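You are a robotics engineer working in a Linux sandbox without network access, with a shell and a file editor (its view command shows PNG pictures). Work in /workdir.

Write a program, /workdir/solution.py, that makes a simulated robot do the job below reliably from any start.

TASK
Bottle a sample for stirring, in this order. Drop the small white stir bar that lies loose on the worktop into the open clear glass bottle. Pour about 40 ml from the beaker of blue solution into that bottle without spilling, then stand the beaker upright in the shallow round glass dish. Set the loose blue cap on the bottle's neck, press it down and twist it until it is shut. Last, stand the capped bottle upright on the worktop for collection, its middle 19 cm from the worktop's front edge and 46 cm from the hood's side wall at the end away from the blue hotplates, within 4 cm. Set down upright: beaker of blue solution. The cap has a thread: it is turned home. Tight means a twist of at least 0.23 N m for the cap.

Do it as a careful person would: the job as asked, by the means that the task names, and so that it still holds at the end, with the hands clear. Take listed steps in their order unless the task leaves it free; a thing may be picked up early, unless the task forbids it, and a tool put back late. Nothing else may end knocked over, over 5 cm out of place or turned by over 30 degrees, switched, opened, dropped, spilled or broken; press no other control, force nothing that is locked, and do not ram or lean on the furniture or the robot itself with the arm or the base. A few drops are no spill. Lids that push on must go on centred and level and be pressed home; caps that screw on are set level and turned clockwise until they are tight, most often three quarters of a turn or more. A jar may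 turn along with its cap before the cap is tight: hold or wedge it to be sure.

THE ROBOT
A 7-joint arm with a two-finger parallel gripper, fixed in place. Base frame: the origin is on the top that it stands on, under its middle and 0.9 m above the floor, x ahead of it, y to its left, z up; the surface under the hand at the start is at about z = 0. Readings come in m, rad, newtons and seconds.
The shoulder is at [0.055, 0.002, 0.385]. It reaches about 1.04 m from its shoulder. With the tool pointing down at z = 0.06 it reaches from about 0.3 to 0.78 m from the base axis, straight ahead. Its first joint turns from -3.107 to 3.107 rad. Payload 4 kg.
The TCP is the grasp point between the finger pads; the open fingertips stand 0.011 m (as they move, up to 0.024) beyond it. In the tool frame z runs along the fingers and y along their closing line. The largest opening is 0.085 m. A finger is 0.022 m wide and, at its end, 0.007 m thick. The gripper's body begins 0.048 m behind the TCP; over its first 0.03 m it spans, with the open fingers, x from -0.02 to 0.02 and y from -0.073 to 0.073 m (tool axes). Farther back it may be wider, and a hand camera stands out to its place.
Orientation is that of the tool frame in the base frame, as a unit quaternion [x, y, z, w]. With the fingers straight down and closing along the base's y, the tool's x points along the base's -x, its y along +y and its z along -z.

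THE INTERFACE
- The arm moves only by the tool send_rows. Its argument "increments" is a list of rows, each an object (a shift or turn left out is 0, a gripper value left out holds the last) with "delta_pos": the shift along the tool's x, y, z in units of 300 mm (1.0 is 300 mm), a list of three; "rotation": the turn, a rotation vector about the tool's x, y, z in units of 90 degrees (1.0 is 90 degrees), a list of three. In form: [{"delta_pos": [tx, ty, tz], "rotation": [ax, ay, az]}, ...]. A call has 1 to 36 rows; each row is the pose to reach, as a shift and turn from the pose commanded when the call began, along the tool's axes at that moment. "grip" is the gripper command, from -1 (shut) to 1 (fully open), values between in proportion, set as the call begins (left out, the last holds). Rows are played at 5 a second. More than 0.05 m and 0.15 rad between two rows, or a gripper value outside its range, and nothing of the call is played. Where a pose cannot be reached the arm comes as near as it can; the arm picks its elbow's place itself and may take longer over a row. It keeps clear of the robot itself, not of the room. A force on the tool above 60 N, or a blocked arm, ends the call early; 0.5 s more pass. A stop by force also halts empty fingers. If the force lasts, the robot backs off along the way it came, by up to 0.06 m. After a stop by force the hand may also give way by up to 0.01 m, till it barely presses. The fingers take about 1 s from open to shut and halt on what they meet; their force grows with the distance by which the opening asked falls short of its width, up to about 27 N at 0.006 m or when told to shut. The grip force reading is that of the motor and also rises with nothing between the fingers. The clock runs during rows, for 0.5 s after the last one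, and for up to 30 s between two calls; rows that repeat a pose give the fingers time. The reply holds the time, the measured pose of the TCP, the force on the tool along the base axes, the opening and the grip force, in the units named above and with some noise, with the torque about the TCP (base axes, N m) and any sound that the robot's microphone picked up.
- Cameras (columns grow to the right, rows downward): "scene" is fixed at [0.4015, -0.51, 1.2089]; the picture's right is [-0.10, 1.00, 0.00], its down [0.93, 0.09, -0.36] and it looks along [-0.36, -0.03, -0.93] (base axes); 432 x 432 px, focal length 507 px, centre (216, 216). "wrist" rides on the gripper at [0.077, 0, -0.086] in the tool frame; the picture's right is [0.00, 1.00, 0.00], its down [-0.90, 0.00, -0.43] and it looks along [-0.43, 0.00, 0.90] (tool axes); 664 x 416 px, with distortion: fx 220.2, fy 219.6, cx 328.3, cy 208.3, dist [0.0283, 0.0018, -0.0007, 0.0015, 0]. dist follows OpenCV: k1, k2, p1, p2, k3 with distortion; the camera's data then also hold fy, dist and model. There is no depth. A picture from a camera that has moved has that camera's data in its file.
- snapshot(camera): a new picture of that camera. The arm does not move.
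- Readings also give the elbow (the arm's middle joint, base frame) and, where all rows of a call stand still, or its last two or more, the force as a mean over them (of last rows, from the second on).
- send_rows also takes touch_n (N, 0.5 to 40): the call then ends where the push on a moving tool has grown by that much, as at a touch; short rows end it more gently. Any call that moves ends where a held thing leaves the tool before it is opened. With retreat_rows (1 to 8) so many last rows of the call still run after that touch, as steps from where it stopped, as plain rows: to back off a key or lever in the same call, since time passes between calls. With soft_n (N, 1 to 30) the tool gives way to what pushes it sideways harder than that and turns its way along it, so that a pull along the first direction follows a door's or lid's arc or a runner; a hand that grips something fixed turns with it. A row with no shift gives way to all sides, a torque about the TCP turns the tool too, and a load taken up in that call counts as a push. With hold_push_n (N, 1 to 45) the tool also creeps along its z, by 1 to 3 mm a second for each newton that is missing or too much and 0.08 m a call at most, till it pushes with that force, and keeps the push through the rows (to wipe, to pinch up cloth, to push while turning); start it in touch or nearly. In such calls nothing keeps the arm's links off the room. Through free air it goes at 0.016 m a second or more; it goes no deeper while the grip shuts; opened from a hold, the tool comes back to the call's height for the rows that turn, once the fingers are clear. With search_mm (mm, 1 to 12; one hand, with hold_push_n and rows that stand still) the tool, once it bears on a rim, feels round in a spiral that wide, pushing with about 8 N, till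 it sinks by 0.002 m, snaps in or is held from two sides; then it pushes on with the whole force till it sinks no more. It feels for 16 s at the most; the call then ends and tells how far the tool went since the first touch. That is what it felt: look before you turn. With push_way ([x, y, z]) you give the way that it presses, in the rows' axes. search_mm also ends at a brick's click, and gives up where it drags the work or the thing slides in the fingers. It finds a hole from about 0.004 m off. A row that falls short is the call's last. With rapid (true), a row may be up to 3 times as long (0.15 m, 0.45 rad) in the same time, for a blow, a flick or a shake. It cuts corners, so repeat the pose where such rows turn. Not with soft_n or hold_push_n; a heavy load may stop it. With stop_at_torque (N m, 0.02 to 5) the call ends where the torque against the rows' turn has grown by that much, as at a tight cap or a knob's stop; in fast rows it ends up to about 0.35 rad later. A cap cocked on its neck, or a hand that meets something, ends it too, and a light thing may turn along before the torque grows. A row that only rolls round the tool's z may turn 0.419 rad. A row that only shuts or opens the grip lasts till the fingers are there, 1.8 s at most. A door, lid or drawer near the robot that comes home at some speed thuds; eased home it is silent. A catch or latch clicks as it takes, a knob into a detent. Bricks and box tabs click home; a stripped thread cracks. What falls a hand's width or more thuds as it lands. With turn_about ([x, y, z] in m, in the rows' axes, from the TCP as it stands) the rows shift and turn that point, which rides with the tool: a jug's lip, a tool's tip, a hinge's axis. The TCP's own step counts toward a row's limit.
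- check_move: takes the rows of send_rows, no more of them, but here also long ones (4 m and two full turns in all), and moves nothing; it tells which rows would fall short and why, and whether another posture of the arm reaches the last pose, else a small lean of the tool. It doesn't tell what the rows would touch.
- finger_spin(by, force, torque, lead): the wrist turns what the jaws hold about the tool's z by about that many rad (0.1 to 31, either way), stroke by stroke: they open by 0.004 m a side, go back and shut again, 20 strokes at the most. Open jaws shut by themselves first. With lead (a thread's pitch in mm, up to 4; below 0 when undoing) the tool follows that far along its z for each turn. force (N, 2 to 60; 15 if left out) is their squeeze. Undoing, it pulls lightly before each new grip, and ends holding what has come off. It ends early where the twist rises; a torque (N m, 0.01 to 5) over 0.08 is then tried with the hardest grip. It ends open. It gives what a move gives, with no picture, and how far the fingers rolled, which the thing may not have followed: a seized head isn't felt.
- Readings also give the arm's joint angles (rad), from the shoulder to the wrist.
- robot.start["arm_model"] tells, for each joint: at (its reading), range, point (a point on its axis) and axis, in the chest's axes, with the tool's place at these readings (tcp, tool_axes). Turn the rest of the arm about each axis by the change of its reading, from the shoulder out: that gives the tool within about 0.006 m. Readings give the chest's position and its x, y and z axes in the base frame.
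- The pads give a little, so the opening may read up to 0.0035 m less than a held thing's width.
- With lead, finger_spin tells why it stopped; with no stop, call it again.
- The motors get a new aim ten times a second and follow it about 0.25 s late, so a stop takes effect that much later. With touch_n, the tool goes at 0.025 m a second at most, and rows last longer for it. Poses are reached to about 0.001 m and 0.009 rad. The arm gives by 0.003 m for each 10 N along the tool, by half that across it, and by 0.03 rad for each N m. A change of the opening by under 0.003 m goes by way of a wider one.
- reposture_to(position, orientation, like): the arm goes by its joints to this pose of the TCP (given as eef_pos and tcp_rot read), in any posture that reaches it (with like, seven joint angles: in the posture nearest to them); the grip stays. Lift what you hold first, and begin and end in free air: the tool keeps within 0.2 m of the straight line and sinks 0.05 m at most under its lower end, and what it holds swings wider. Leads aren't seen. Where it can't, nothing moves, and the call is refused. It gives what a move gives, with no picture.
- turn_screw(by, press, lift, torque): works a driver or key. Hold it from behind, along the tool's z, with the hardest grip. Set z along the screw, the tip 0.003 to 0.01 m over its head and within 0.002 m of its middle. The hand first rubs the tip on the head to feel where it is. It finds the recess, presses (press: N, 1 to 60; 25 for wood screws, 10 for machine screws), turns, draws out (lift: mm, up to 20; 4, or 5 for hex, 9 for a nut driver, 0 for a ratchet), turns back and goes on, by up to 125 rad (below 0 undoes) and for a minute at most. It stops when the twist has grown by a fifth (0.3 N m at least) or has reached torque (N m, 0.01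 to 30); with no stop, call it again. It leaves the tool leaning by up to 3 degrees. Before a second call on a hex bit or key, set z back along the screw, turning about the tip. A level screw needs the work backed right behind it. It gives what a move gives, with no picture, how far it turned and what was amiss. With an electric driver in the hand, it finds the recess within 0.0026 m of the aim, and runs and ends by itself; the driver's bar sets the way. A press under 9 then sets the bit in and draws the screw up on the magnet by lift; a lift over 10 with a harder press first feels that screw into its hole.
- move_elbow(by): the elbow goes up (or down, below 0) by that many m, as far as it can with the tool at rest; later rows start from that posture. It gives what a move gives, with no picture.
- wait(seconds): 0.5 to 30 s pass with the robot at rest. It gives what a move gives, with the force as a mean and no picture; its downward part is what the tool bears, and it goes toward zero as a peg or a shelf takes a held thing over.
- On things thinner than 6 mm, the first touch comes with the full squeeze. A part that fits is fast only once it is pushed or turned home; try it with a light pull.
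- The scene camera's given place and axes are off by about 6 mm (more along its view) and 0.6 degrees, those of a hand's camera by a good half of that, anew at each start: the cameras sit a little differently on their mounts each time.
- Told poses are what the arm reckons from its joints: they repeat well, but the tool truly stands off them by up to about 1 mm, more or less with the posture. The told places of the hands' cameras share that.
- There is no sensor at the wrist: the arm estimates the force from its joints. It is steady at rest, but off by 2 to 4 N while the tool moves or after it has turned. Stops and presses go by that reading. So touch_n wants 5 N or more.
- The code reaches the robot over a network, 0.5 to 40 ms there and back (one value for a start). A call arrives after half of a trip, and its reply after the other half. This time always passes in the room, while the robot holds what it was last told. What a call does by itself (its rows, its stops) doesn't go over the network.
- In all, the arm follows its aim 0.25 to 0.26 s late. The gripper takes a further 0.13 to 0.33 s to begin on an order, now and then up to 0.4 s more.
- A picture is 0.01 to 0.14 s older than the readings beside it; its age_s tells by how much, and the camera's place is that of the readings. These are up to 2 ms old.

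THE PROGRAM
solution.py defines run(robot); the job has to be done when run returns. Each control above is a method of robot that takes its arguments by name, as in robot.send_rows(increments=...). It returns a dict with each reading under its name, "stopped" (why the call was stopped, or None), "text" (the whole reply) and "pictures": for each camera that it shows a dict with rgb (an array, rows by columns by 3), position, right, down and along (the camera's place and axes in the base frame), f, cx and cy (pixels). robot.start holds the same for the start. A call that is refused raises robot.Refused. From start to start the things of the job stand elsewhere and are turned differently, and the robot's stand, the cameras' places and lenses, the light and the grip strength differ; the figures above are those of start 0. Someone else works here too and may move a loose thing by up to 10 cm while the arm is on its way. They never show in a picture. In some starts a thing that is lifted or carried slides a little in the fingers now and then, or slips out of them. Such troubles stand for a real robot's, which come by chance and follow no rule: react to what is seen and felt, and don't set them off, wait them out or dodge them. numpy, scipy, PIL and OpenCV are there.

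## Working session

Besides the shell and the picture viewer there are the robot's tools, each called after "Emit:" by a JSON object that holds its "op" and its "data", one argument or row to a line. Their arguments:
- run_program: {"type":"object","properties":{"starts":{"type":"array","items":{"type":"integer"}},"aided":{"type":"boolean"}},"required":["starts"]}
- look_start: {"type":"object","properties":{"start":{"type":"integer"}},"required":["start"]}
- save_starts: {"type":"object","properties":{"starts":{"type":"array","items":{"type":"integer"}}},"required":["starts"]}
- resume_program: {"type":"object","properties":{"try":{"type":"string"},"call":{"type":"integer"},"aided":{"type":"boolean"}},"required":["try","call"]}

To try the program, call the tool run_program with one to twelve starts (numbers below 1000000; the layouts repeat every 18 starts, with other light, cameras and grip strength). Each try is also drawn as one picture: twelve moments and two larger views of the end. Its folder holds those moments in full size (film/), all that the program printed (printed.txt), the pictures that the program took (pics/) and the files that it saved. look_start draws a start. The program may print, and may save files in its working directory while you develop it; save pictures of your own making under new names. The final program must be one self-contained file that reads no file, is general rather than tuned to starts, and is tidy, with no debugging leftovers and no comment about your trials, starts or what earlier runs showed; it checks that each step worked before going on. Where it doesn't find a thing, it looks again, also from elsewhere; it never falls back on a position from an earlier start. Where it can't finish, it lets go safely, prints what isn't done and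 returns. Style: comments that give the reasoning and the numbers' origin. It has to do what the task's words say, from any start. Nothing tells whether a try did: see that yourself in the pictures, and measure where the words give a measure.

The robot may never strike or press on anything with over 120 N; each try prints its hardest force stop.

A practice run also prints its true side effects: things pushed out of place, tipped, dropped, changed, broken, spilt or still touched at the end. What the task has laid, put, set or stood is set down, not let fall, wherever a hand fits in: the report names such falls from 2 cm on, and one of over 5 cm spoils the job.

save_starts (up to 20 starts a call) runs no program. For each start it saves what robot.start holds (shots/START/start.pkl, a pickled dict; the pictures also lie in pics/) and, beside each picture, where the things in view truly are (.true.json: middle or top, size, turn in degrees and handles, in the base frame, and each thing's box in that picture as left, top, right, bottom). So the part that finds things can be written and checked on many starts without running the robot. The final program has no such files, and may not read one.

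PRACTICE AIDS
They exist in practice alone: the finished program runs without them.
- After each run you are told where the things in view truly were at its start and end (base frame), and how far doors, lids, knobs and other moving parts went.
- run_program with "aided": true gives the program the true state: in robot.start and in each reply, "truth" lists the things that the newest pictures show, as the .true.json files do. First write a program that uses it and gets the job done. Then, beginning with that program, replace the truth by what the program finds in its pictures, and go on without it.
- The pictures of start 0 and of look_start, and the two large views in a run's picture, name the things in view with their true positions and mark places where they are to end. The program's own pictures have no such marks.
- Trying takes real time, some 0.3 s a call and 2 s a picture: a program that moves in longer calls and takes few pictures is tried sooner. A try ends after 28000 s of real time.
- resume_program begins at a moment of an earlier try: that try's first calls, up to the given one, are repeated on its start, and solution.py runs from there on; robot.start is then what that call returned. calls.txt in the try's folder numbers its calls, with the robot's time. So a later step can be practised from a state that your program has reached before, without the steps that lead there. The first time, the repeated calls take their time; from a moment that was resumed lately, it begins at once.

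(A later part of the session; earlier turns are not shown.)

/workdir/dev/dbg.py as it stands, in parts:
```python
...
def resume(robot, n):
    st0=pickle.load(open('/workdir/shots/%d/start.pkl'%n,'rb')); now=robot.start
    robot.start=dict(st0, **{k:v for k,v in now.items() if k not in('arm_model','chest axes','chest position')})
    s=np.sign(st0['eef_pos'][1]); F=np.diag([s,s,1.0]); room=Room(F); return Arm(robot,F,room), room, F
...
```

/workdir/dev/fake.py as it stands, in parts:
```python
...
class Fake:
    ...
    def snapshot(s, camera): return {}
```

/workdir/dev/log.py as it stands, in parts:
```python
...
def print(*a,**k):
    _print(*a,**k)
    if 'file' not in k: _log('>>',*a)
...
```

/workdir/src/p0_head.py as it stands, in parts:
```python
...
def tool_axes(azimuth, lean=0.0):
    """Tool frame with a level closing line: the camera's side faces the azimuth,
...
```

Emit:
{"op": "resume_program", "data": {
  "try": "022_start5",
  "call": 511,
  "aided": true
}}

```text
start 5: the program crashed; ended at 1025 s after 1 calls; force stops 0; side effects: stir bar does not stay where it was left; picture: runs/023_start5/film.png
truly, at the start (base frame, m): long stir bar middle [0.039, -0.286, 0.005], turned -37.0 degrees; sample bottle middle [0.009, -0.49, 0.068], turned 158.0 degrees; beaker of blue solution middle [-0.097, -0.801, 0.038], turned 88.0 degrees; glass dish middle [0.03, -0.797, 0.007], turned 43.0 degrees; hood worktop front top [-0.015, -0.41, 0.0], turned 90.0 degrees
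truly, at the end (base frame, m): sample bottle middle [-0.02, -0.602, 0.068], turned -74.0 degrees; beaker of blue solution middle [0.03, -0.798, 0.042], turned 30.0 degrees; glass dish middle [0.03, -0.797, 0.007], turned 43.0 degrees; hood worktop front top [-0.015, -0.41, 0.0], turned 90.0 degrees; cap middle [-0.02, -0.602, 0.129], turned -34.0 degrees; teaspoon middle [-0.18, -0.75, 0.007], turned 95.0 degrees; conical flask middle [-0.21, -0.38, 0.073], turned 90.0 degrees; jar lid middle [-0.31, -0.775, 0.09], turned 90.0 degrees; digital scale tare button middle [-0.174, -0.865, 0.019], slid to -0.0 (shut 0.0, open 0.002); sponge middle [-0.325, -0.635, 0.016]; salt jar middle [-0.31, -0.775, 0.047], turned 90.0 degrees; cork ring middle [-0.335, -0.52, 0.015], turned 90.0 degrees; small funnel middle [-0.33, -0.38, 0.048], turned 90.0 degrees; lab beaker middle [-0.21, -0.26, 0.048], turned 130.0 degrees; bottle cap middle [-0.45, -0.615, 0.127], turned 76.0 degrees; digital scale middle [-0.26, -0.92, 0.009], turned 90.0 degrees
truly, parts that move: water valve turns from 0 (shut) to 180 (open) degrees: 0 at the start, 0 to 0 on the way, 0 at the end; digital scale tare button slides from 0 (shut) to 2 (open) mm: -0 at the start, -0 to -0 on the way, -0 at the end; hood fan switch turns from -11 (shut) to 11 (open) degrees: 11 at the start, 11 to 11 on the way, 11 at the end; hood light switch turns from -11 (shut) to 11 (open) degrees: 11 at the start, 11 to 11 on the way, 11 at the end; dial turns from 0 (shut) to 355 (open) degrees: 0 at the start, 0 to 0 on the way, 0 at the end; nitrogen valve turns from 0 (shut) to 180 (open) degrees: 0 at the start, 0 to 0 on the way, 0 at the end
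Traceback (most recent call last):
  File "solution.py", line 4, in run
    o=robot.snapshot(camera='wrist'); print(o['clock'],[(t['centre'],t['yaw'],t['tilt']) for t in o['truth'] if t['name']=='long stir bar'])
                                            ~^^^^^^^^^
KeyError: 'clock'
```

```bash
cd /workdir && sed -i "s/o\['clock'\]/k/" dev/exp_wait.py && (echo "WAITS=10"; cat dev/exp_wait.py) > solution.py; cat solution.py
```

```text
WAITS=10
def run(robot):
    for k in range(WAITS):
        o=robot.snapshot(camera='wrist'); print(k,[(t['centre'],t['yaw'],t['tilt']) for t in o['truth'] if t['name']=='long stir bar'])
        robot.wait(seconds=2)
```

Emit:
{"op": "resume_program", "data": {
  "try": "022_start5",
  "call": 511,
  "aided": true
}}

```text
start 5: the program ran to its end; ended at 1051 s after 20 calls; force stops 0; side effects: none; picture: runs/024_start5/film.png
truly, at the start (base frame, m): long stir bar middle [0.039, -0.286, 0.005], turned -37.0 degrees; sample bottle middle [0.009, -0.49, 0.068], turned 158.0 degrees; beaker of blue solution middle [-0.097, -0.801, 0.038], turned 88.0 degrees; glass dish middle [0.03, -0.797, 0.007], turned 43.0 degrees; hood worktop front top [-0.015, -0.41, 0.0], turned 90.0 degrees
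truly, at the end (base frame, m): sample bottle middle [-0.02, -0.602, 0.068], turned -74.0 degrees; beaker of blue solution middle [0.03, -0.798, 0.042], turned 30.0 degrees; glass dish middle [0.03, -0.797, 0.007], turned 43.0 degrees; hood worktop front top [-0.015, -0.41, 0.0], turned 90.0 degrees; cap middle [-0.02, -0.602, 0.129], turned -34.0 degrees; teaspoon middle [-0.18, -0.75, 0.007], turned 95.0 degrees; conical flask middle [-0.21, -0.38, 0.073], turned 90.0 degrees; jar lid middle [-0.31, -0.775, 0.09], turned 90.0 degrees; digital scale tare button middle [-0.174, -0.865, 0.019], slid to -0.0 (shut 0.0, open 0.002); sponge middle [-0.325, -0.635, 0.016]; salt jar middle [-0.31, -0.775, 0.047], turned 90.0 degrees; cork ring middle [-0.335, -0.52, 0.015], turned 90.0 degrees; small funnel middle [-0.33, -0.38, 0.048], turned 90.0 degrees; lab beaker middle [-0.21, -0.26, 0.048], turned 130.0 degrees; bottle cap middle [-0.45, -0.615, 0.127], turned 76.0 degrees; digital scale middle [-0.26, -0.92, 0.009], turned 90.0 degrees
truly, parts that move: digital scale tare button slides from 0 (shut) to 2 (open) mm: -0 at the start, -0 to -0 on the way, -0 at the end
0 []
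1 []
2 []
3 []
4 []
5 []
6 []
7 []
8 []
9 []
```

```bash
cd /workdir && cat > dev/exp_wait.py <<'EOF'
def run(robot):
    a, room, F = resume(robot, 5)
    a.go(a.aim[0]+[-0.07,0,0.0])
    for k in range(30):
        o=robot.snapshot(camera='wrist'); r=robot.wait(seconds=0.5); print(r['clock'],[(t['centre'][:2],t['yaw'],t['tilt']) for t in o['truth'] if t['name']=='long stir bar'],end=' ')
EOF
cat src/p0*.py src/p1*.py dev/dbg.py dev/exp_wait.py > solution.py
```

```text
(no output)
```

Emit:
{"op": "resume_program", "data": {
  "try": "022_start5",
  "call": 511,
  "aided": true
}}

```text
start 5: the program ran to its end; ended at 1059 s after 61 calls; force stops 0; side effects: stir bar does not stay where it was left; picture: runs/025_start5/film.png
truly, at the start (base frame, m): long stir bar middle [0.039, -0.286, 0.005], turned -37.0 degrees; sample bottle middle [0.009, -0.49, 0.068], turned 158.0 degrees; beaker of blue solution middle [-0.097, -0.801, 0.038], turned 88.0 degrees; glass dish middle [0.03, -0.797, 0.007], turned 43.0 degrees; hood worktop front top [-0.015, -0.41, 0.0], turned 90.0 degrees
truly, at the end (base frame, m): sample bottle middle [-0.02, -0.602, 0.068], turned -74.0 degrees; beaker of blue solution middle [0.03, -0.798, 0.042], turned 30.0 degrees; glass dish middle [0.03, -0.797, 0.007], turned 43.0 degrees; hood worktop front top [-0.015, -0.41, 0.0], turned 90.0 degrees; cap middle [-0.02, -0.602, 0.129], turned -34.0 degrees; teaspoon middle [-0.18, -0.75, 0.007], turned 95.0 degrees; conical flask middle [-0.21, -0.38, 0.073], turned 90.0 degrees; digital scale tare button middle [-0.174, -0.865, 0.019], slid to -0.0 (shut 0.0, open 0.002); jar lid middle [-0.31, -0.775, 0.09], turned 90.0 degrees; sponge middle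 [-0.325, -0.635, 0.016]; salt jar middle [-0.31, -0.775, 0.047], turned 90.0 degrees; cork ring middle [-0.335, -0.52, 0.015], turned 90.0 degrees
truly, parts that move: digital scale tare button slides from 0 (shut) to 2 (open) mm: -0 at the start, -0 to -0 on the way, -0 at the end
1027.5 [] 1028.6 [] 1029.7 [] 1030.8 [] 1031.8 [] 1032.9 [] 1034.0 [] 1035.1 [] 1036.2 [] 1037.2 [] 1038.3 [] 1039.4 [] 1040.5 [] 1041.6 [] 1042.7 [] 1043.7 [] 1044.8 [] 1045.9 [] 1047.0 [] 1048.1 [] 1049.2 [] 1050.2 [] 1051.3 [] 1052.4 [] 1053.5 [] 1054.5 [] 1055.6 [] 1056.7 [] 1057.8 [] 1058.9 []
```

```bash
cd /workdir && ls runs/025_start5/pics | head -4; ls runs/025_start5/pics | wc -l; python3 - <<'EOF'
import cv2,glob,numpy as np
fs=sorted(glob.glob('/workdir/runs/025_start5/pics/*wrist.png'))[-30:]
ims=[cv2.imread(f) for f in fs]
big=ims[0]
c=[cv2.resize(im[90:250,260:400],None,fx=1.5,fy=1.5,interpolation=cv2.INTER_CUBIC) for im in ims[::2][:14]]
sd=np.std(np.array([cv2.GaussianBlur(i,(0,0),1).astype(np.float32) for i in ims]),0); sd=np.clip(sd*25,0,255).astype(np.uint8)
top=np.vstack([np.hstack(c[:7]),np.hstack(c[7:])]); bot=np.hstack([big,sd]); bot=np.pad(bot,((0,0),(0,top.shape[1]-bot.shape[1]),(0,0)))
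cv2.imwrite('/workdir/view/a.png',np.vstack([top,bot]))
EOF
```

```text
563_wrist.json
563_wrist.png
565_wrist.json
565_wrist.png
60
```

View /workdir/view/a.png

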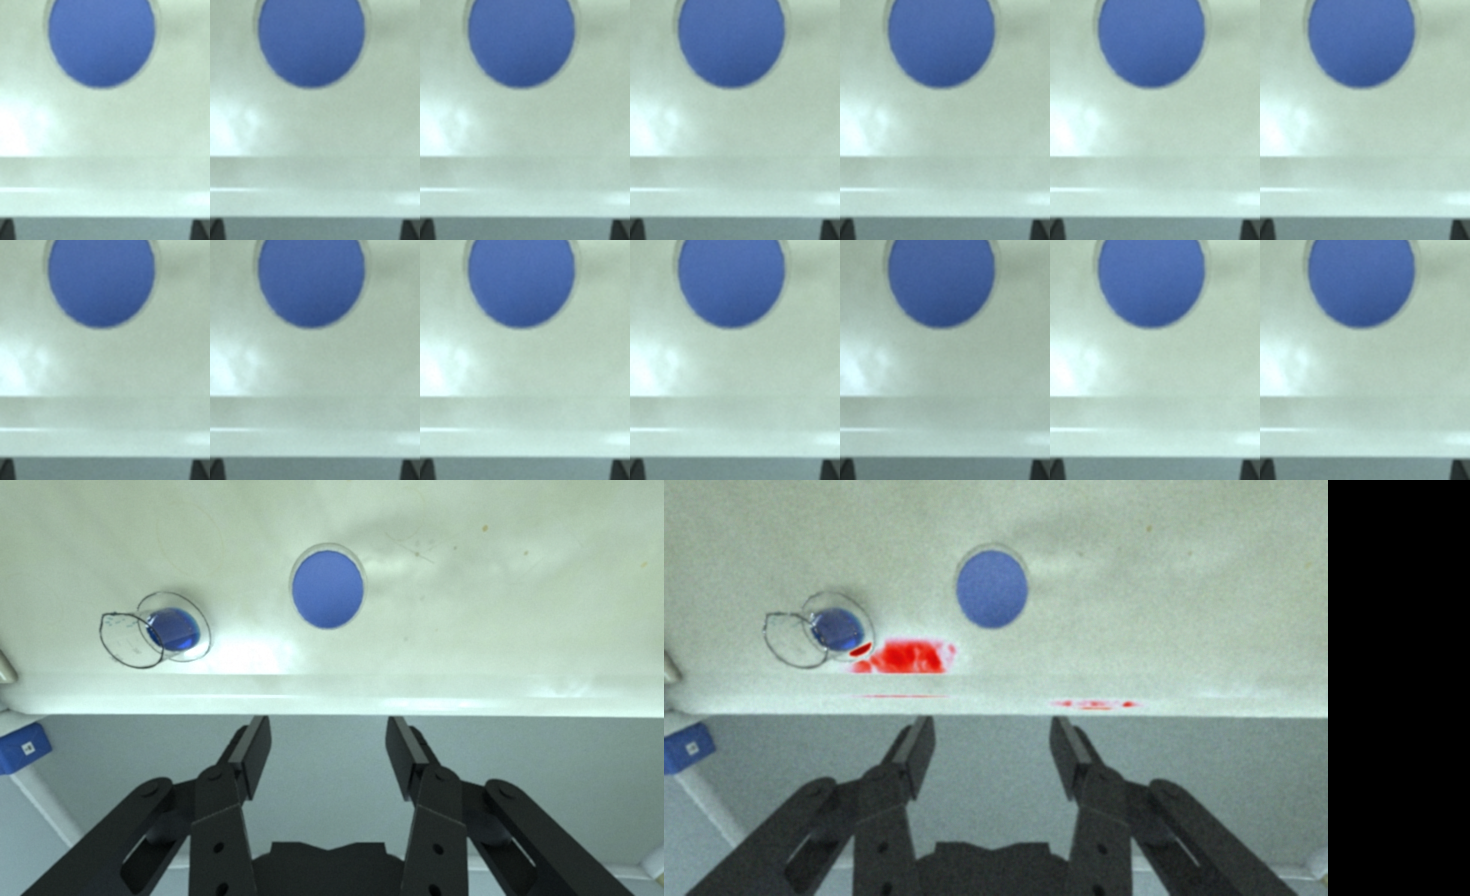

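```bash
cd /workdir && cat > dev/exp_wait.py <<'EOF'
def run(robot):
    a, room, F = resume(robot, 5)
    R=tool_axes(0,rad(60))
    a.go(np.array([-0.16,0.602,0.215]))
    a.go(np.array([-0.14,0.602,0.2]),R)
    a.go(np.array([-0.075,0.602,0.06]),R)
    for k in range(24):
        o=robot.snapshot(camera='wrist'); r=robot.wait(seconds=0.5); print(*[(t['centre'][:2],t['yaw'],t['tilt']) for t in o['truth'] if t['name']=='long stir bar'],end=' ')
EOF
cat src/p0*.py src/p1*.py dev/dbg.py dev/exp_wait.py > solution.py
```

```text
(no output)
```

Emit:
{"op": "resume_program", "data": {
  "try": "022_start5",
  "call": 511,
  "aided": true
}}

```text
start 5: the program ran to its end; ended at 1058 s after 51 calls; force stops 0; side effects: stir bar does not stay where it was left; picture: runs/026_start5/film.png
truly, at the start (base frame, m): long stir bar middle [0.039, -0.286, 0.005], turned -37.0 degrees; sample bottle middle [0.009, -0.49, 0.068], turned 158.0 degrees; beaker of blue solution middle [-0.097, -0.801, 0.038], turned 88.0 degrees; glass dish middle [0.03, -0.797, 0.007], turned 43.0 degrees; hood worktop front top [-0.015, -0.41, 0.0], turned 90.0 degrees
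truly, at the end (base frame, m): sample bottle middle [-0.02, -0.602, 0.068], turned -74.0 degrees; beaker of blue solution middle [0.03, -0.798, 0.042], turned 30.0 degrees; glass dish middle [0.03, -0.797, 0.007], turned 43.0 degrees; hood worktop front top [-0.015, -0.41, 0.0], turned 90.0 degrees; cap middle [-0.02, -0.602, 0.129], turned -34.0 degrees; teaspoon middle [-0.18, -0.75, 0.007], turned 95.0 degrees; conical flask middle [-0.21, -0.38, 0.073], turned 90.0 degrees; digital scale tare button middle [-0.174, -0.865, 0.019], slid to -0.0 (shut 0.0, open 0.002); sponge middle [-0.325, -0.635, 0.016]; cork ring middle [-0.335, -0.52, 0.015], turned 90.0 degrees; salt jar middle [-0.31, -0.775, 0.047], turned 90.0 degrees; jar lid middle [-0.31, -0.775, 0.09], turned 90.0 degrees; lab beaker middle [-0.21, -0.26, 0.048], turned 130.0 degrees
truly, parts that move: digital scale tare button slides from 0 (shut) to 2 (open) mm: -0 at the start, -0 to -0 on the way, -0 at the end; water valve turns from 0 (shut) to 180 (open) degrees: 0 at the start, 0 to 0 on the way, 0 at the end
```

```bash
cd /workdir && python3 - <<'EOF'
import cv2,glob,numpy as np
fs=sorted(glob.glob('/workdir/runs/026_start5/pics/*wrist.png'))[-24:]
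ims=[cv2.imread(f) for f in fs]
c=[cv2.resize(im[150:260,270:390],None,fx=2,fy=2,interpolation=cv2.INTER_CUBIC) for im in ims[::2]]
top=np.vstack([np.hstack(c[:6]),np.hstack(c[6:])]); bot=ims[0]; bot=np.pad(bot,((0,0),(0,top.shape[1]-bot.shape[1]),(0,0)))
cv2.imwrite('/workdir/view/a.png',np.vstack([top,bot]))
EOF
```

```text
(no output)
```

View /workdir/view/a.png

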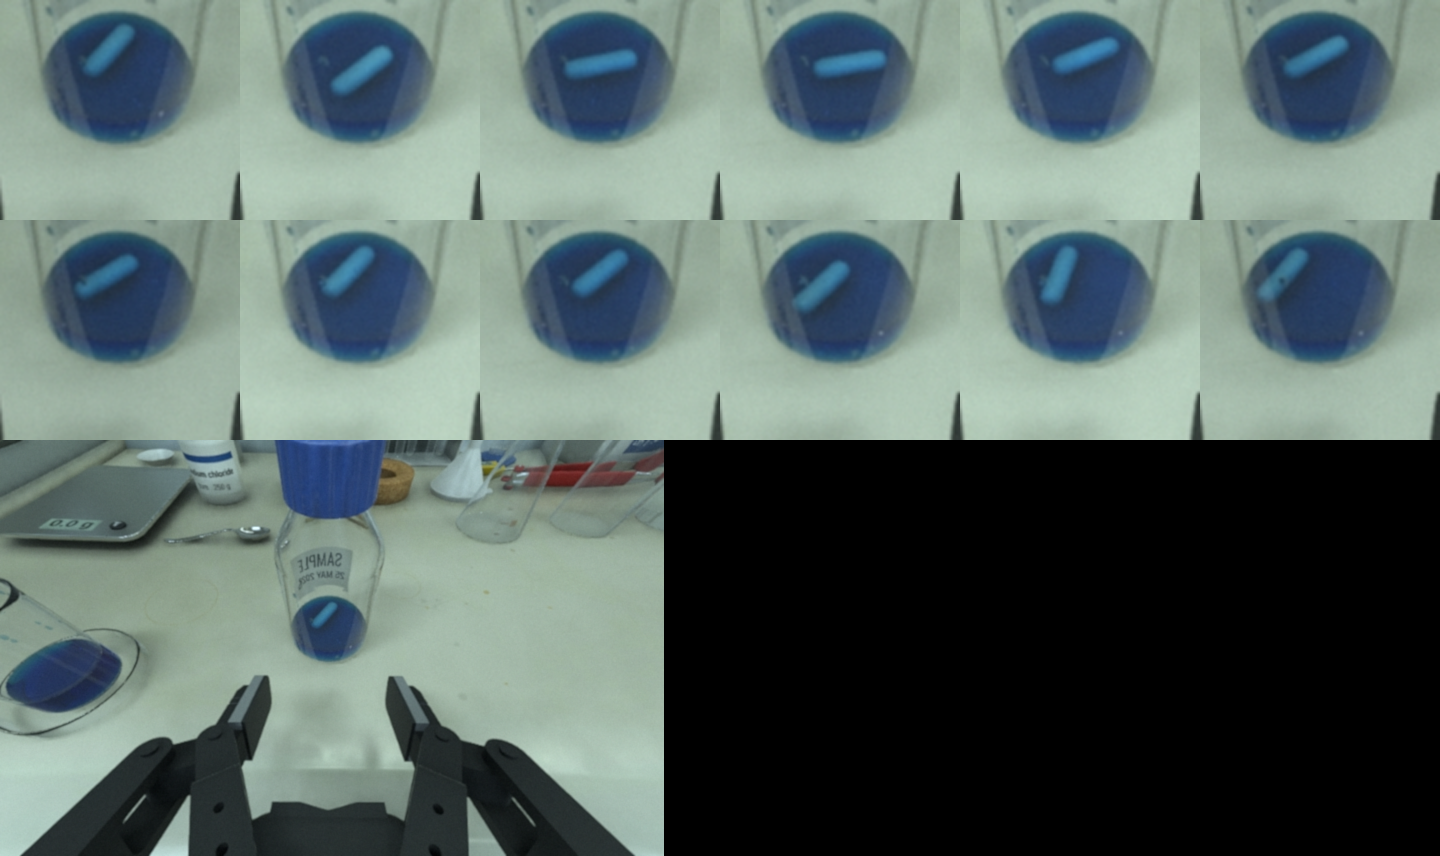

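```bash
cd /workdir && cat src/p*.py dev/log.py > solution.py && wc -l src/*.py dev/*.py && cat src/p0_head.py src/p1_kin.py
```

```text
    86 src/p0_head.py
   278 src/p1_kin.py
    86 src/p2_view.py
   372 src/p3_find.py
   338 src/p4_hand.py
   427 src/p5_job.py
    17 dev/azscan.py
    38 dev/base.py
    25 dev/dbg.py
    17 dev/e1.py
    34 dev/e2.py
    43 dev/e3.py
    13 dev/e4.py
    36 dev/e5.py
    26 dev/e6.py
    27 dev/e7.py
    23 dev/e8.py
     5 dev/ed.py
    23 dev/exp_top.py
     8 dev/exp_wait.py
    17 dev/fake.py
    16 dev/iktest.py
    17 dev/kin.py
    59 dev/log.py
    29 dev/measure.py
    31 dev/measure2.py
    14 dev/mont.py
    18 dev/off.py
    25 dev/overlay.py
    19 dev/t1.py
     7 dev/t2.py
    11 dev/t3.py
    34 dev/t4.py
     9 dev/t5.py
    26 dev/t6.py
     8 dev/t7.py
    15 dev/tbar.py
    42 dev/tclut.py
    16 dev/tfind.py
    48 dev/tplan.py
    21 dev/trim.py
    11 dev/vm.py
  2415 total
from collections import namedtuple

import cv2
import numpy as np
from scipy import ndimage, optimize
from scipy.spatial import cKDTree
from scipy.spatial.transform import Rotation

UP = np.array([0.0, 0.0, 1.0])
NOTHING = np.zeros((0, 3))
rad = np.radians

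WIDE_MARGIN, GOOD_MARGIN, LEAST_MARGIN = 0.03, 0.02, 0.008
CAMERA = np.array([0.077, 0.0, -0.086])

# The things of the job as stacks of cylinders (radius, top). Once it wears its cap, the bottle is 'capped'.
BODIES = {'bottle': [(0.035, 0.095), (0.028, 0.105), (0.021, 0.138)],
          'capped': [(0.035, 0.095), (0.028, 0.105), (0.024, 0.146)],
          'beaker': [(0.031, 0.077)], 'dish': [(0.044, 0.015)], 'cap': [(0.024, 0.027)], 'bar': [(0.017, 0.01)]}


class Trouble(Exception):
    """A step did not go as planned; the text says what was seen or felt."""


def heading(azimuth):
    return np.array([np.cos(azimuth), np.sin(azimuth), 0.0])


def wrap(angle):
    return (angle + np.pi) % (2 * np.pi) - np.pi


def turn(vector):
    return Rotation.from_rotvec(vector).as_matrix()


def at(xy, z):
    return np.array([xy[0], xy[1], z])


def apart(a, b):
    return np.linalg.norm(np.subtract(a[:2], b[:2]))


def azimuth_of(vector):
    return np.arctan2(vector[1], vector[0])


def tool_axes(azimuth, lean=0.0):
    """Tool frame with a level closing line: the camera's side faces the azimuth,
    and the fingers, from pointing straight down, swing that way by lean."""
    h = heading(azimuth)
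    z = np.sin(lean) * h - np.cos(lean) * UP
    x = np.cos(lean) * h + np.sin(lean) * UP
    return np.column_stack([x, np.cross(z, x), z])


def compose(a, b):
    """The pose b, given in the frame a; a pose is (position, axes)."""
    return a[0] + a[1] @ b[0], a[1] @ b[1]


def inverse(pose):
    return -pose[1].T @ pose[0], pose[1].T


def shifted(pose, by):
    return pose[0] + by, pose[1]


def raised(pose, z):
    return at(pose[0], z), pose[1]


def line(start, end, step=0.03, swing=0.12):
    """Rows from one pose (left out) straight to another."""
    (p0, r0), (p1, r1) = start, end
    rot = Rotation.from_matrix(r0.T @ r1).as_rotvec()
    n = int(max(1, np.ceil(np.linalg.norm(p1 - p0) / step), np.ceil(np.linalg.norm(rot) / swing)))
    return [(p0 + (p1 - p0) * k / n, r0 @ turn(rot * k / n)) for k in range(1, n + 1)]


def polyline(poses, step=0.03, swing=0.12):
    return [row for a, b in zip(poses, poses[1:]) for row in line(a, b, step, swing)]


# ---------------------------------------------------------------- the arm and its room

class Kinematics:
    """The arm model of robot.start in the hood frame, for many postures at once."""

    def __init__(self, start, frame):
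        model = start['arm_model']
        chest = frame @ np.array(start['chest axes']).T
        origin = frame @ np.array(start['chest position'])
        self.zero = np.array(model['at'])
        self.limits = np.array(model['range'])
        self.points = np.array(model['point']) @ chest.T + origin
        axes = np.array(model['axis']) @ chest.T
        self.axes = axes / np.linalg.norm(axes, axis=1, keepdims=True)
        self.cross = [np.cross(np.eye(3), a) for a in self.axes]
        self.tcp = chest @ np.array(model['tcp']) + origin
        self.tool = Rotation.from_matrix(chest @ np.array(model['tool_axes']).T).as_matrix()
        self.frame = frame

    def forward(self, q):
        """TCP, tool axes, joint points and joint axes for each row of q."""
        r = np.tile(np.eye(3), (len(q), 1, 1))
        t = np.zeros((len(q), 3))
        points, axes = [], []
        for i, k in enumerate(self.cross):
            points.append(r @ self.points[i] + t)
            axes.append(r @ self.axes[i])
            a = (q[:, i] - self.zero[i])[:, None, None]
            r = r @ (np.eye(3) + np.sin(a) * k + (1 - np.cos(a)) * (k @ k))
            t = points[-1] - r @ self.points[i]
        return r @ self.tcp + t, r @ self.tool, np.stack(points, 1), np.stack(axes, 1)

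    def step(self, q, pose, rounds=2):
        """The least joint motion to a pose, which is how send_rows picks its elbow.
        Returns the postures and how far each missed before the last round."""
        for _ in range(rounds):
            p, r, points, axes = self.forward(q)
            jac = np.concatenate([np.cross(axes, p[:, None] - points), axes], 2)
            error = np.c_[pose[0] - p, Rotation.from_matrix(pose[1] @ r.transpose(0, 2, 1)).as_rotvec()]
            gram = jac.transpose(0, 2, 1) @ jac + 1e-5 * np.eye(6)
            q = q + np.clip((jac @ np.linalg.solve(gram, error[:, :, None]))[:, :, 0], -0.5, 0.5)
        return q, np.linalg.norm(error[:, :3], axis=1)

    def postures(self, pose):
        """Postures that reach a pose, with the elbow swung round the line from shoulder to wrist."""
        _, _, straight, _ = self.forward(np.zeros((1, 7)))
        base = straight[0] @ self.frame
        shoulder = np.array([base[0, 0], base[0, 1], base[1, 2]])
        upper, fore = base[3, 2] - base[1, 2], base[5, 2] - base[3, 2]
        r = self.frame.T @ pose[1]
        way = self.frame.T @ pose[0] - r[:, 2] * np.linalg.norm(self.tcp - self.points[5]) - shoulder
        d = np.linalg.norm(way)
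        if not upper - fore + 0.05 < d < upper + fore - 0.001:
            return np.zeros((0, 7))
        n = way / d
        side = np.cross(UP, n) / np.linalg.norm(np.cross(UP, n))
        along = (upper ** 2 - fore ** 2 + d * d) / (2 * d)
        seeds = []
        for swivel in rad(np.arange(-90, 91, 10)):
            out = np.cos(swivel) * np.cross(n, side) + np.sin(swivel) * side
            elbow = along * n + np.sqrt(upper ** 2 - along ** 2) * out
            q1, q2 = np.arctan2(elbow[1], elbow[0]), np.arccos(elbow[2] / upper)
            f = Rotation.from_euler('ZY', [q1, q2]).inv().apply((way - elbow) / fore)
            q3, q4 = np.arctan2(-f[1], f[0]), np.arccos(np.clip(f[2], -1, 1))
            m = (turn(UP * q1) @ Rotation.from_euler('YZY', [q2, -q3, q4]).as_matrix()).T @ r @ turn(UP * np.pi)
            q5, q6 = -np.arctan2(m[1, 2], m[0, 2]), np.arccos(np.clip(m[2, 2], -1, 1))
            q7 = -np.arctan2(m[2, 1], -m[2, 0])
            seeds.append([q1, q2, q3, q4, q5, q6, q7])
            seeds.append([q1, q2, q3, q4, wrap(q5 + np.pi), -q6, wrap(q7 + np.pi)])
        q, miss = self.step(np.array(seeds), pose, 5)
        return q[(miss < 1e-3) & (self.slack(q) > 0)]

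    def slack(self, q):
        """Angle left to the nearest joint limit. A nearly straight elbow moves
        sluggishly, so its last 0.15 rad count as used up."""
        return np.minimum(np.minimum(q - self.limits[:, 0], self.limits[:, 1] - q).min(1), q[:, 3] - 0.15)


def finger_tip(gap):
    """How far the tips stand beyond the TCP: the fingers swing on links of 57.5 mm,
    from 11 mm when open to 24 mm when shut."""
    return 0.011 + np.sqrt(0.0575 ** 2 - (gap / 2 - 0.0055) ** 2) - 0.044


def hand_points(gap):
    """Points on the outline of fingers, linkage, body, cameras and wrist (tool frame)."""
    tip, half = finger_tip(gap), gap / 2
    knuckle = 0.062 + 0.011 * gap / 0.085
    outline = [(tip, half + 0.007, 0.011), (tip - 0.02, half + 0.009, 0.011),
               (tip - 0.048, half + 0.031, 0.014), (-0.07, knuckle, 0.02), (-0.092, knuckle, 0.02)]
    points = []
    for a, b in zip(outline, outline[1:]):
        for z, y, x in np.linspace(a, b, 4):
            points += [(i * x, j * y, z) for i in (-1, 0, 1) for j in (-1, 1)]
    points += [(i * 0.011, j * half, tip) for i in (-1, 0, 1) for j in (-1, 1)]
    points += [(i * 0.02, y, -0.05) for i in (-1, 0, 1) for y in np.linspace(-0.04, 0.04, 5)]
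    ring = np.linspace(0, 2 * np.pi, 16, endpoint=False)
    for z in np.arange(-0.08, -0.32, -0.02):
        r = 0.04 if z > -0.135 else 0.048
        points += [(r * np.cos(a), r * np.sin(a), z) for a in ring]
    points += [(x, y, z) for x in (0.06, 0.08, 0.098) for y in (-0.02, 0, 0.02) for z in (-0.075, -0.095, -0.115)]
    points += [(x, y, z) for x in (0.05, 0.078) for y in (-0.048, -0.024, 0, 0.024, 0.048) for z in (-0.135, -0.17)]
    return np.array(points)


def box_distance(p, low, high):
    return np.linalg.norm(np.maximum(np.maximum(np.array(low) - p, p - np.array(high)), 0), axis=-1)


class Room:
    """What the arm must keep off: the hood, the robot's own stand and the things on the worktop."""

    def __init__(self, frame):
        self.frame = frame
        self.front = -0.175
        self.wall = 1.07
        self.places = {}
        self.clutter = None

    def furniture(self, p):
        base = p @ self.frame
        plate = box_distance(base, (-0.095, -0.135, 0), (0.122, 0.217, 0.105))
        post = np.hypot(base[..., 0] + 0.065, base[..., 1] - 0.17) - 0.03
        rail = box_distance(p, (self.front + 0.035, -9, 0.775), (self.front + 0.085, 9, 9))
        handle = np.hypot(p[..., 0] - self.front + 0.01, p[..., 2] - 0.805) - 0.014
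        return np.min([plate, post, rail, handle, self.wall - p[..., 1], self.front + 0.68 - p[..., 0]], 0)

    def loose(self, p, skip=()):
        d = np.full(p.shape[:-1], 0.06)
        for name, place in self.places.items():
            if name not in skip:
                for radius, top in BODIES[name]:
                    out, over = np.linalg.norm(p[..., :2] - place[:2], axis=-1) - radius, p[..., 2] - top
                    d = np.minimum(d, np.hypot(np.maximum(out, 0), np.maximum(over, 0))
                                   + np.minimum(np.maximum(out, over), 0))
        if self.clutter is not None:
            d = np.minimum(d, self.clutter.query(p, distance_upper_bound=0.06)[0])
        return d

    def hand(self, poses, gap, skip=(), load=NOTHING):
        """Least distance of the hand and its load from all but the things in skip.
        Fingers and load may come down to the worktop."""
        outline = np.vstack([hand_points(gap), load])
        p = np.array([outline @ r.T + position for position, r in poses])
        body = p[:, outline[:, 2] < -0.045]
        return min(self.furniture(p).min(), self.loose(p, skip).min(), body[..., 2].min())

    def links(self, joints):
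        """Least distance of upper arm, forearm and wrist from the room, for each posture."""
        parts = [(1, 3, np.linspace(0.25, 1, 6), 0.052), (3, 3, [0], 0.066), (3, 5, np.linspace(0, 1, 6), 0.05)]
        p = np.stack([joints[:, a] + s * (joints[:, b] - joints[:, a]) for a, b, ss, _ in parts for s in ss], 1)
        radius = np.array([r for _, _, ss, r in parts for _ in ss])
        # Glassware is up to 0.15 m high near the front and 0.26 m at the back.
        over = p[..., 2] - np.where(p[..., 0] > self.front + 0.55, 0.26, 0.15)
        return (np.minimum(self.furniture(p), over) - radius).min(1)


class Arm:
    """The robot's controls in the hood frame, with every move checked against the room first."""

    def __init__(self, robot, frame, room):
        self.robot, self.frame, self.room = robot, frame, room
        self.kin = Kinematics(robot.start, frame)
        self.refused = []
        self.read(robot.start)
        self.aim = self.pose

    def read(self, reply):
        self.reply = reply
        self.pose = (self.frame @ np.array(reply['eef_pos']),
                     self.frame @ Rotation.from_quat(reply['tcp_rot']).as_matrix())
        self.q = np.array(reply['joint angles'])
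        self.gap = reply['finger_gap']
        self.force = self.frame @ np.array(reply.get('mean force', reply['contact_force']))
        return reply

    def rate(self, q, rows):
        """Least margin (m) of each starting posture along the rows, and the postures at the end.
        Joint limits count too, 0.1 rad as 1 cm."""
        margin = np.full(len(q), 0.06)
        for pose in rows:
            q, miss = self.kin.step(q, pose)
            margin = np.min([margin, self.room.links(self.kin.forward(q)[2]), self.kin.slack(q) / 10,
                             np.where(miss < 0.012, 1, -miss)], 0)
            if margin.max() < LEAST_MARGIN:
                break
        return margin, q

    def play(self, rows, **options):
        """Sends rows; returns why the call was stopped, or None."""
        for i in range(0, len(rows), 36):
            part = rows[i:i + 36]
            p0, r0 = self.aim
            increments = [{'delta_pos': (r0.T @ (p - p0) / 0.3).tolist(),
                           'rotation': (Rotation.from_matrix(r0.T @ r).as_rotvec() / (np.pi / 2)).tolist()}
                          for p, r in part]
            stopped = self.read(self.robot.send_rows(increments=increments, **options))['stopped']
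            self.aim = self.pose if stopped or 'hold_push_n' in options else part[-1]
            if stopped:
                return stopped
        return None

    def go(self, position, axes=None, step=0.03, swing=0.12, **options):
        target = (np.array(position, float), self.aim[1] if axes is None else axes)
        return self.play(line(self.aim, target, step, swing) + [target], **options)

    def grip(self, gap):
        self.play([self.aim], grip=float(np.clip(2 * gap / 0.085 - 1, -1, 1)))

    def joint_way(self, q0, q1):
        """Margin of the straight way in joint space, along which reposture_to goes."""
        if any(np.abs(np.r_[q0, q1] - way).max() < 0.3 for way in self.refused):
            return -1.0
        n = int(np.abs(q1 - q0).max() / 0.06) + 3
        p, r, joints, _ = self.kin.forward(np.linspace(q0, q1, n))
        chord = np.linspace(p[0], p[-1], 30)
        stray = np.linalg.norm(p[:, None] - chord, axis=2).min(1).max()
        if stray > 0.18 or p[:, 2].min() < min(p[0, 2], p[-1, 2]) - 0.04:
            return -1.0
        links = self.room.links(joints)
        # A posture that is tight already may be left, as long as it gets no tighter.
        if links.min() >= links[0] - 0.001:
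            links = np.maximum(links, 0.021)
        return min(links.min(), self.room.hand(list(zip(p, r)), self.gap) - 0.02)

    def reposture(self, pose, q):
        """False if the robot finds no way there; that way is then not asked for again."""
        try:
            self.read(self.robot.reposture_to(
                position=(self.frame.T @ pose[0]).tolist(),
                orientation=Rotation.from_matrix(self.frame.T @ pose[1]).as_quat().tolist(), like=q.tolist()))
        except self.robot.Refused:
            self.refused.append(np.r_[self.q, q])
            return False
        self.aim = self.pose if self.reply['stopped'] else pose
        return not self.reply['stopped']

    def route(self, pose, then=()):
        """The best way to a pose in free air from which the rows in then can follow:
        its margin, and the stops to pass by reposture_to (none: straight rows will do)."""
        rows, then = line(self.aim, pose), list(then)
        best = min(self.rate(self.q[None], rows + then)[0][0], self.room.hand(rows, self.gap) - 0.015), []
        if best[0] >= WIDE_MARGIN:
            return best
        goals = self.kin.postures(pose)
        if not len(goals):
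            return best
        margins = np.minimum(self.rate(goals, [pose] + then)[0], WIDE_MARGIN)
        order = [i for i in np.argsort(0.001 * np.abs(goals - self.q).sum(1) - margins) if margins[i] > 0]
        for i in order:
            if margins[i] > best[0] + 0.002:
                margin = min(margins[i], self.joint_way(self.q, goals[i]))
                if margin > best[0] + 0.002:
                    best = margin, [(pose, goals[i])]
        if best[0] >= GOOD_MARGIN or not order:
            return best
        # Stretched out, the elbow is low and passes under the sash.
        for reach in (0.7, 0.55):
            hub = (np.array([0.02, reach, 0.27]), tool_axes(rad(90), rad(15)))
            for q in self.kin.postures(hub):
                first = self.joint_way(self.q, q)
                for i in order[:6]:
                    if min(first, margins[i]) > best[0] + 0.002:
                        margin = min(first, margins[i], self.joint_way(q, goals[i]))
                        if margin > best[0] + 0.002:
                            best = margin, [(hub, q), (pose, goals[i])]
        return best

    def travel(self, pose, then=()):
        """Goes to a pose in free air; False if there is no safe way."""
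        for _ in range(6):
            margin, stops = self.route(pose, then)
            if margin < LEAST_MARGIN:
                break
            if all(self.reposture(*stop) for stop in stops):
                return not self.go(*pose)
        return False
```

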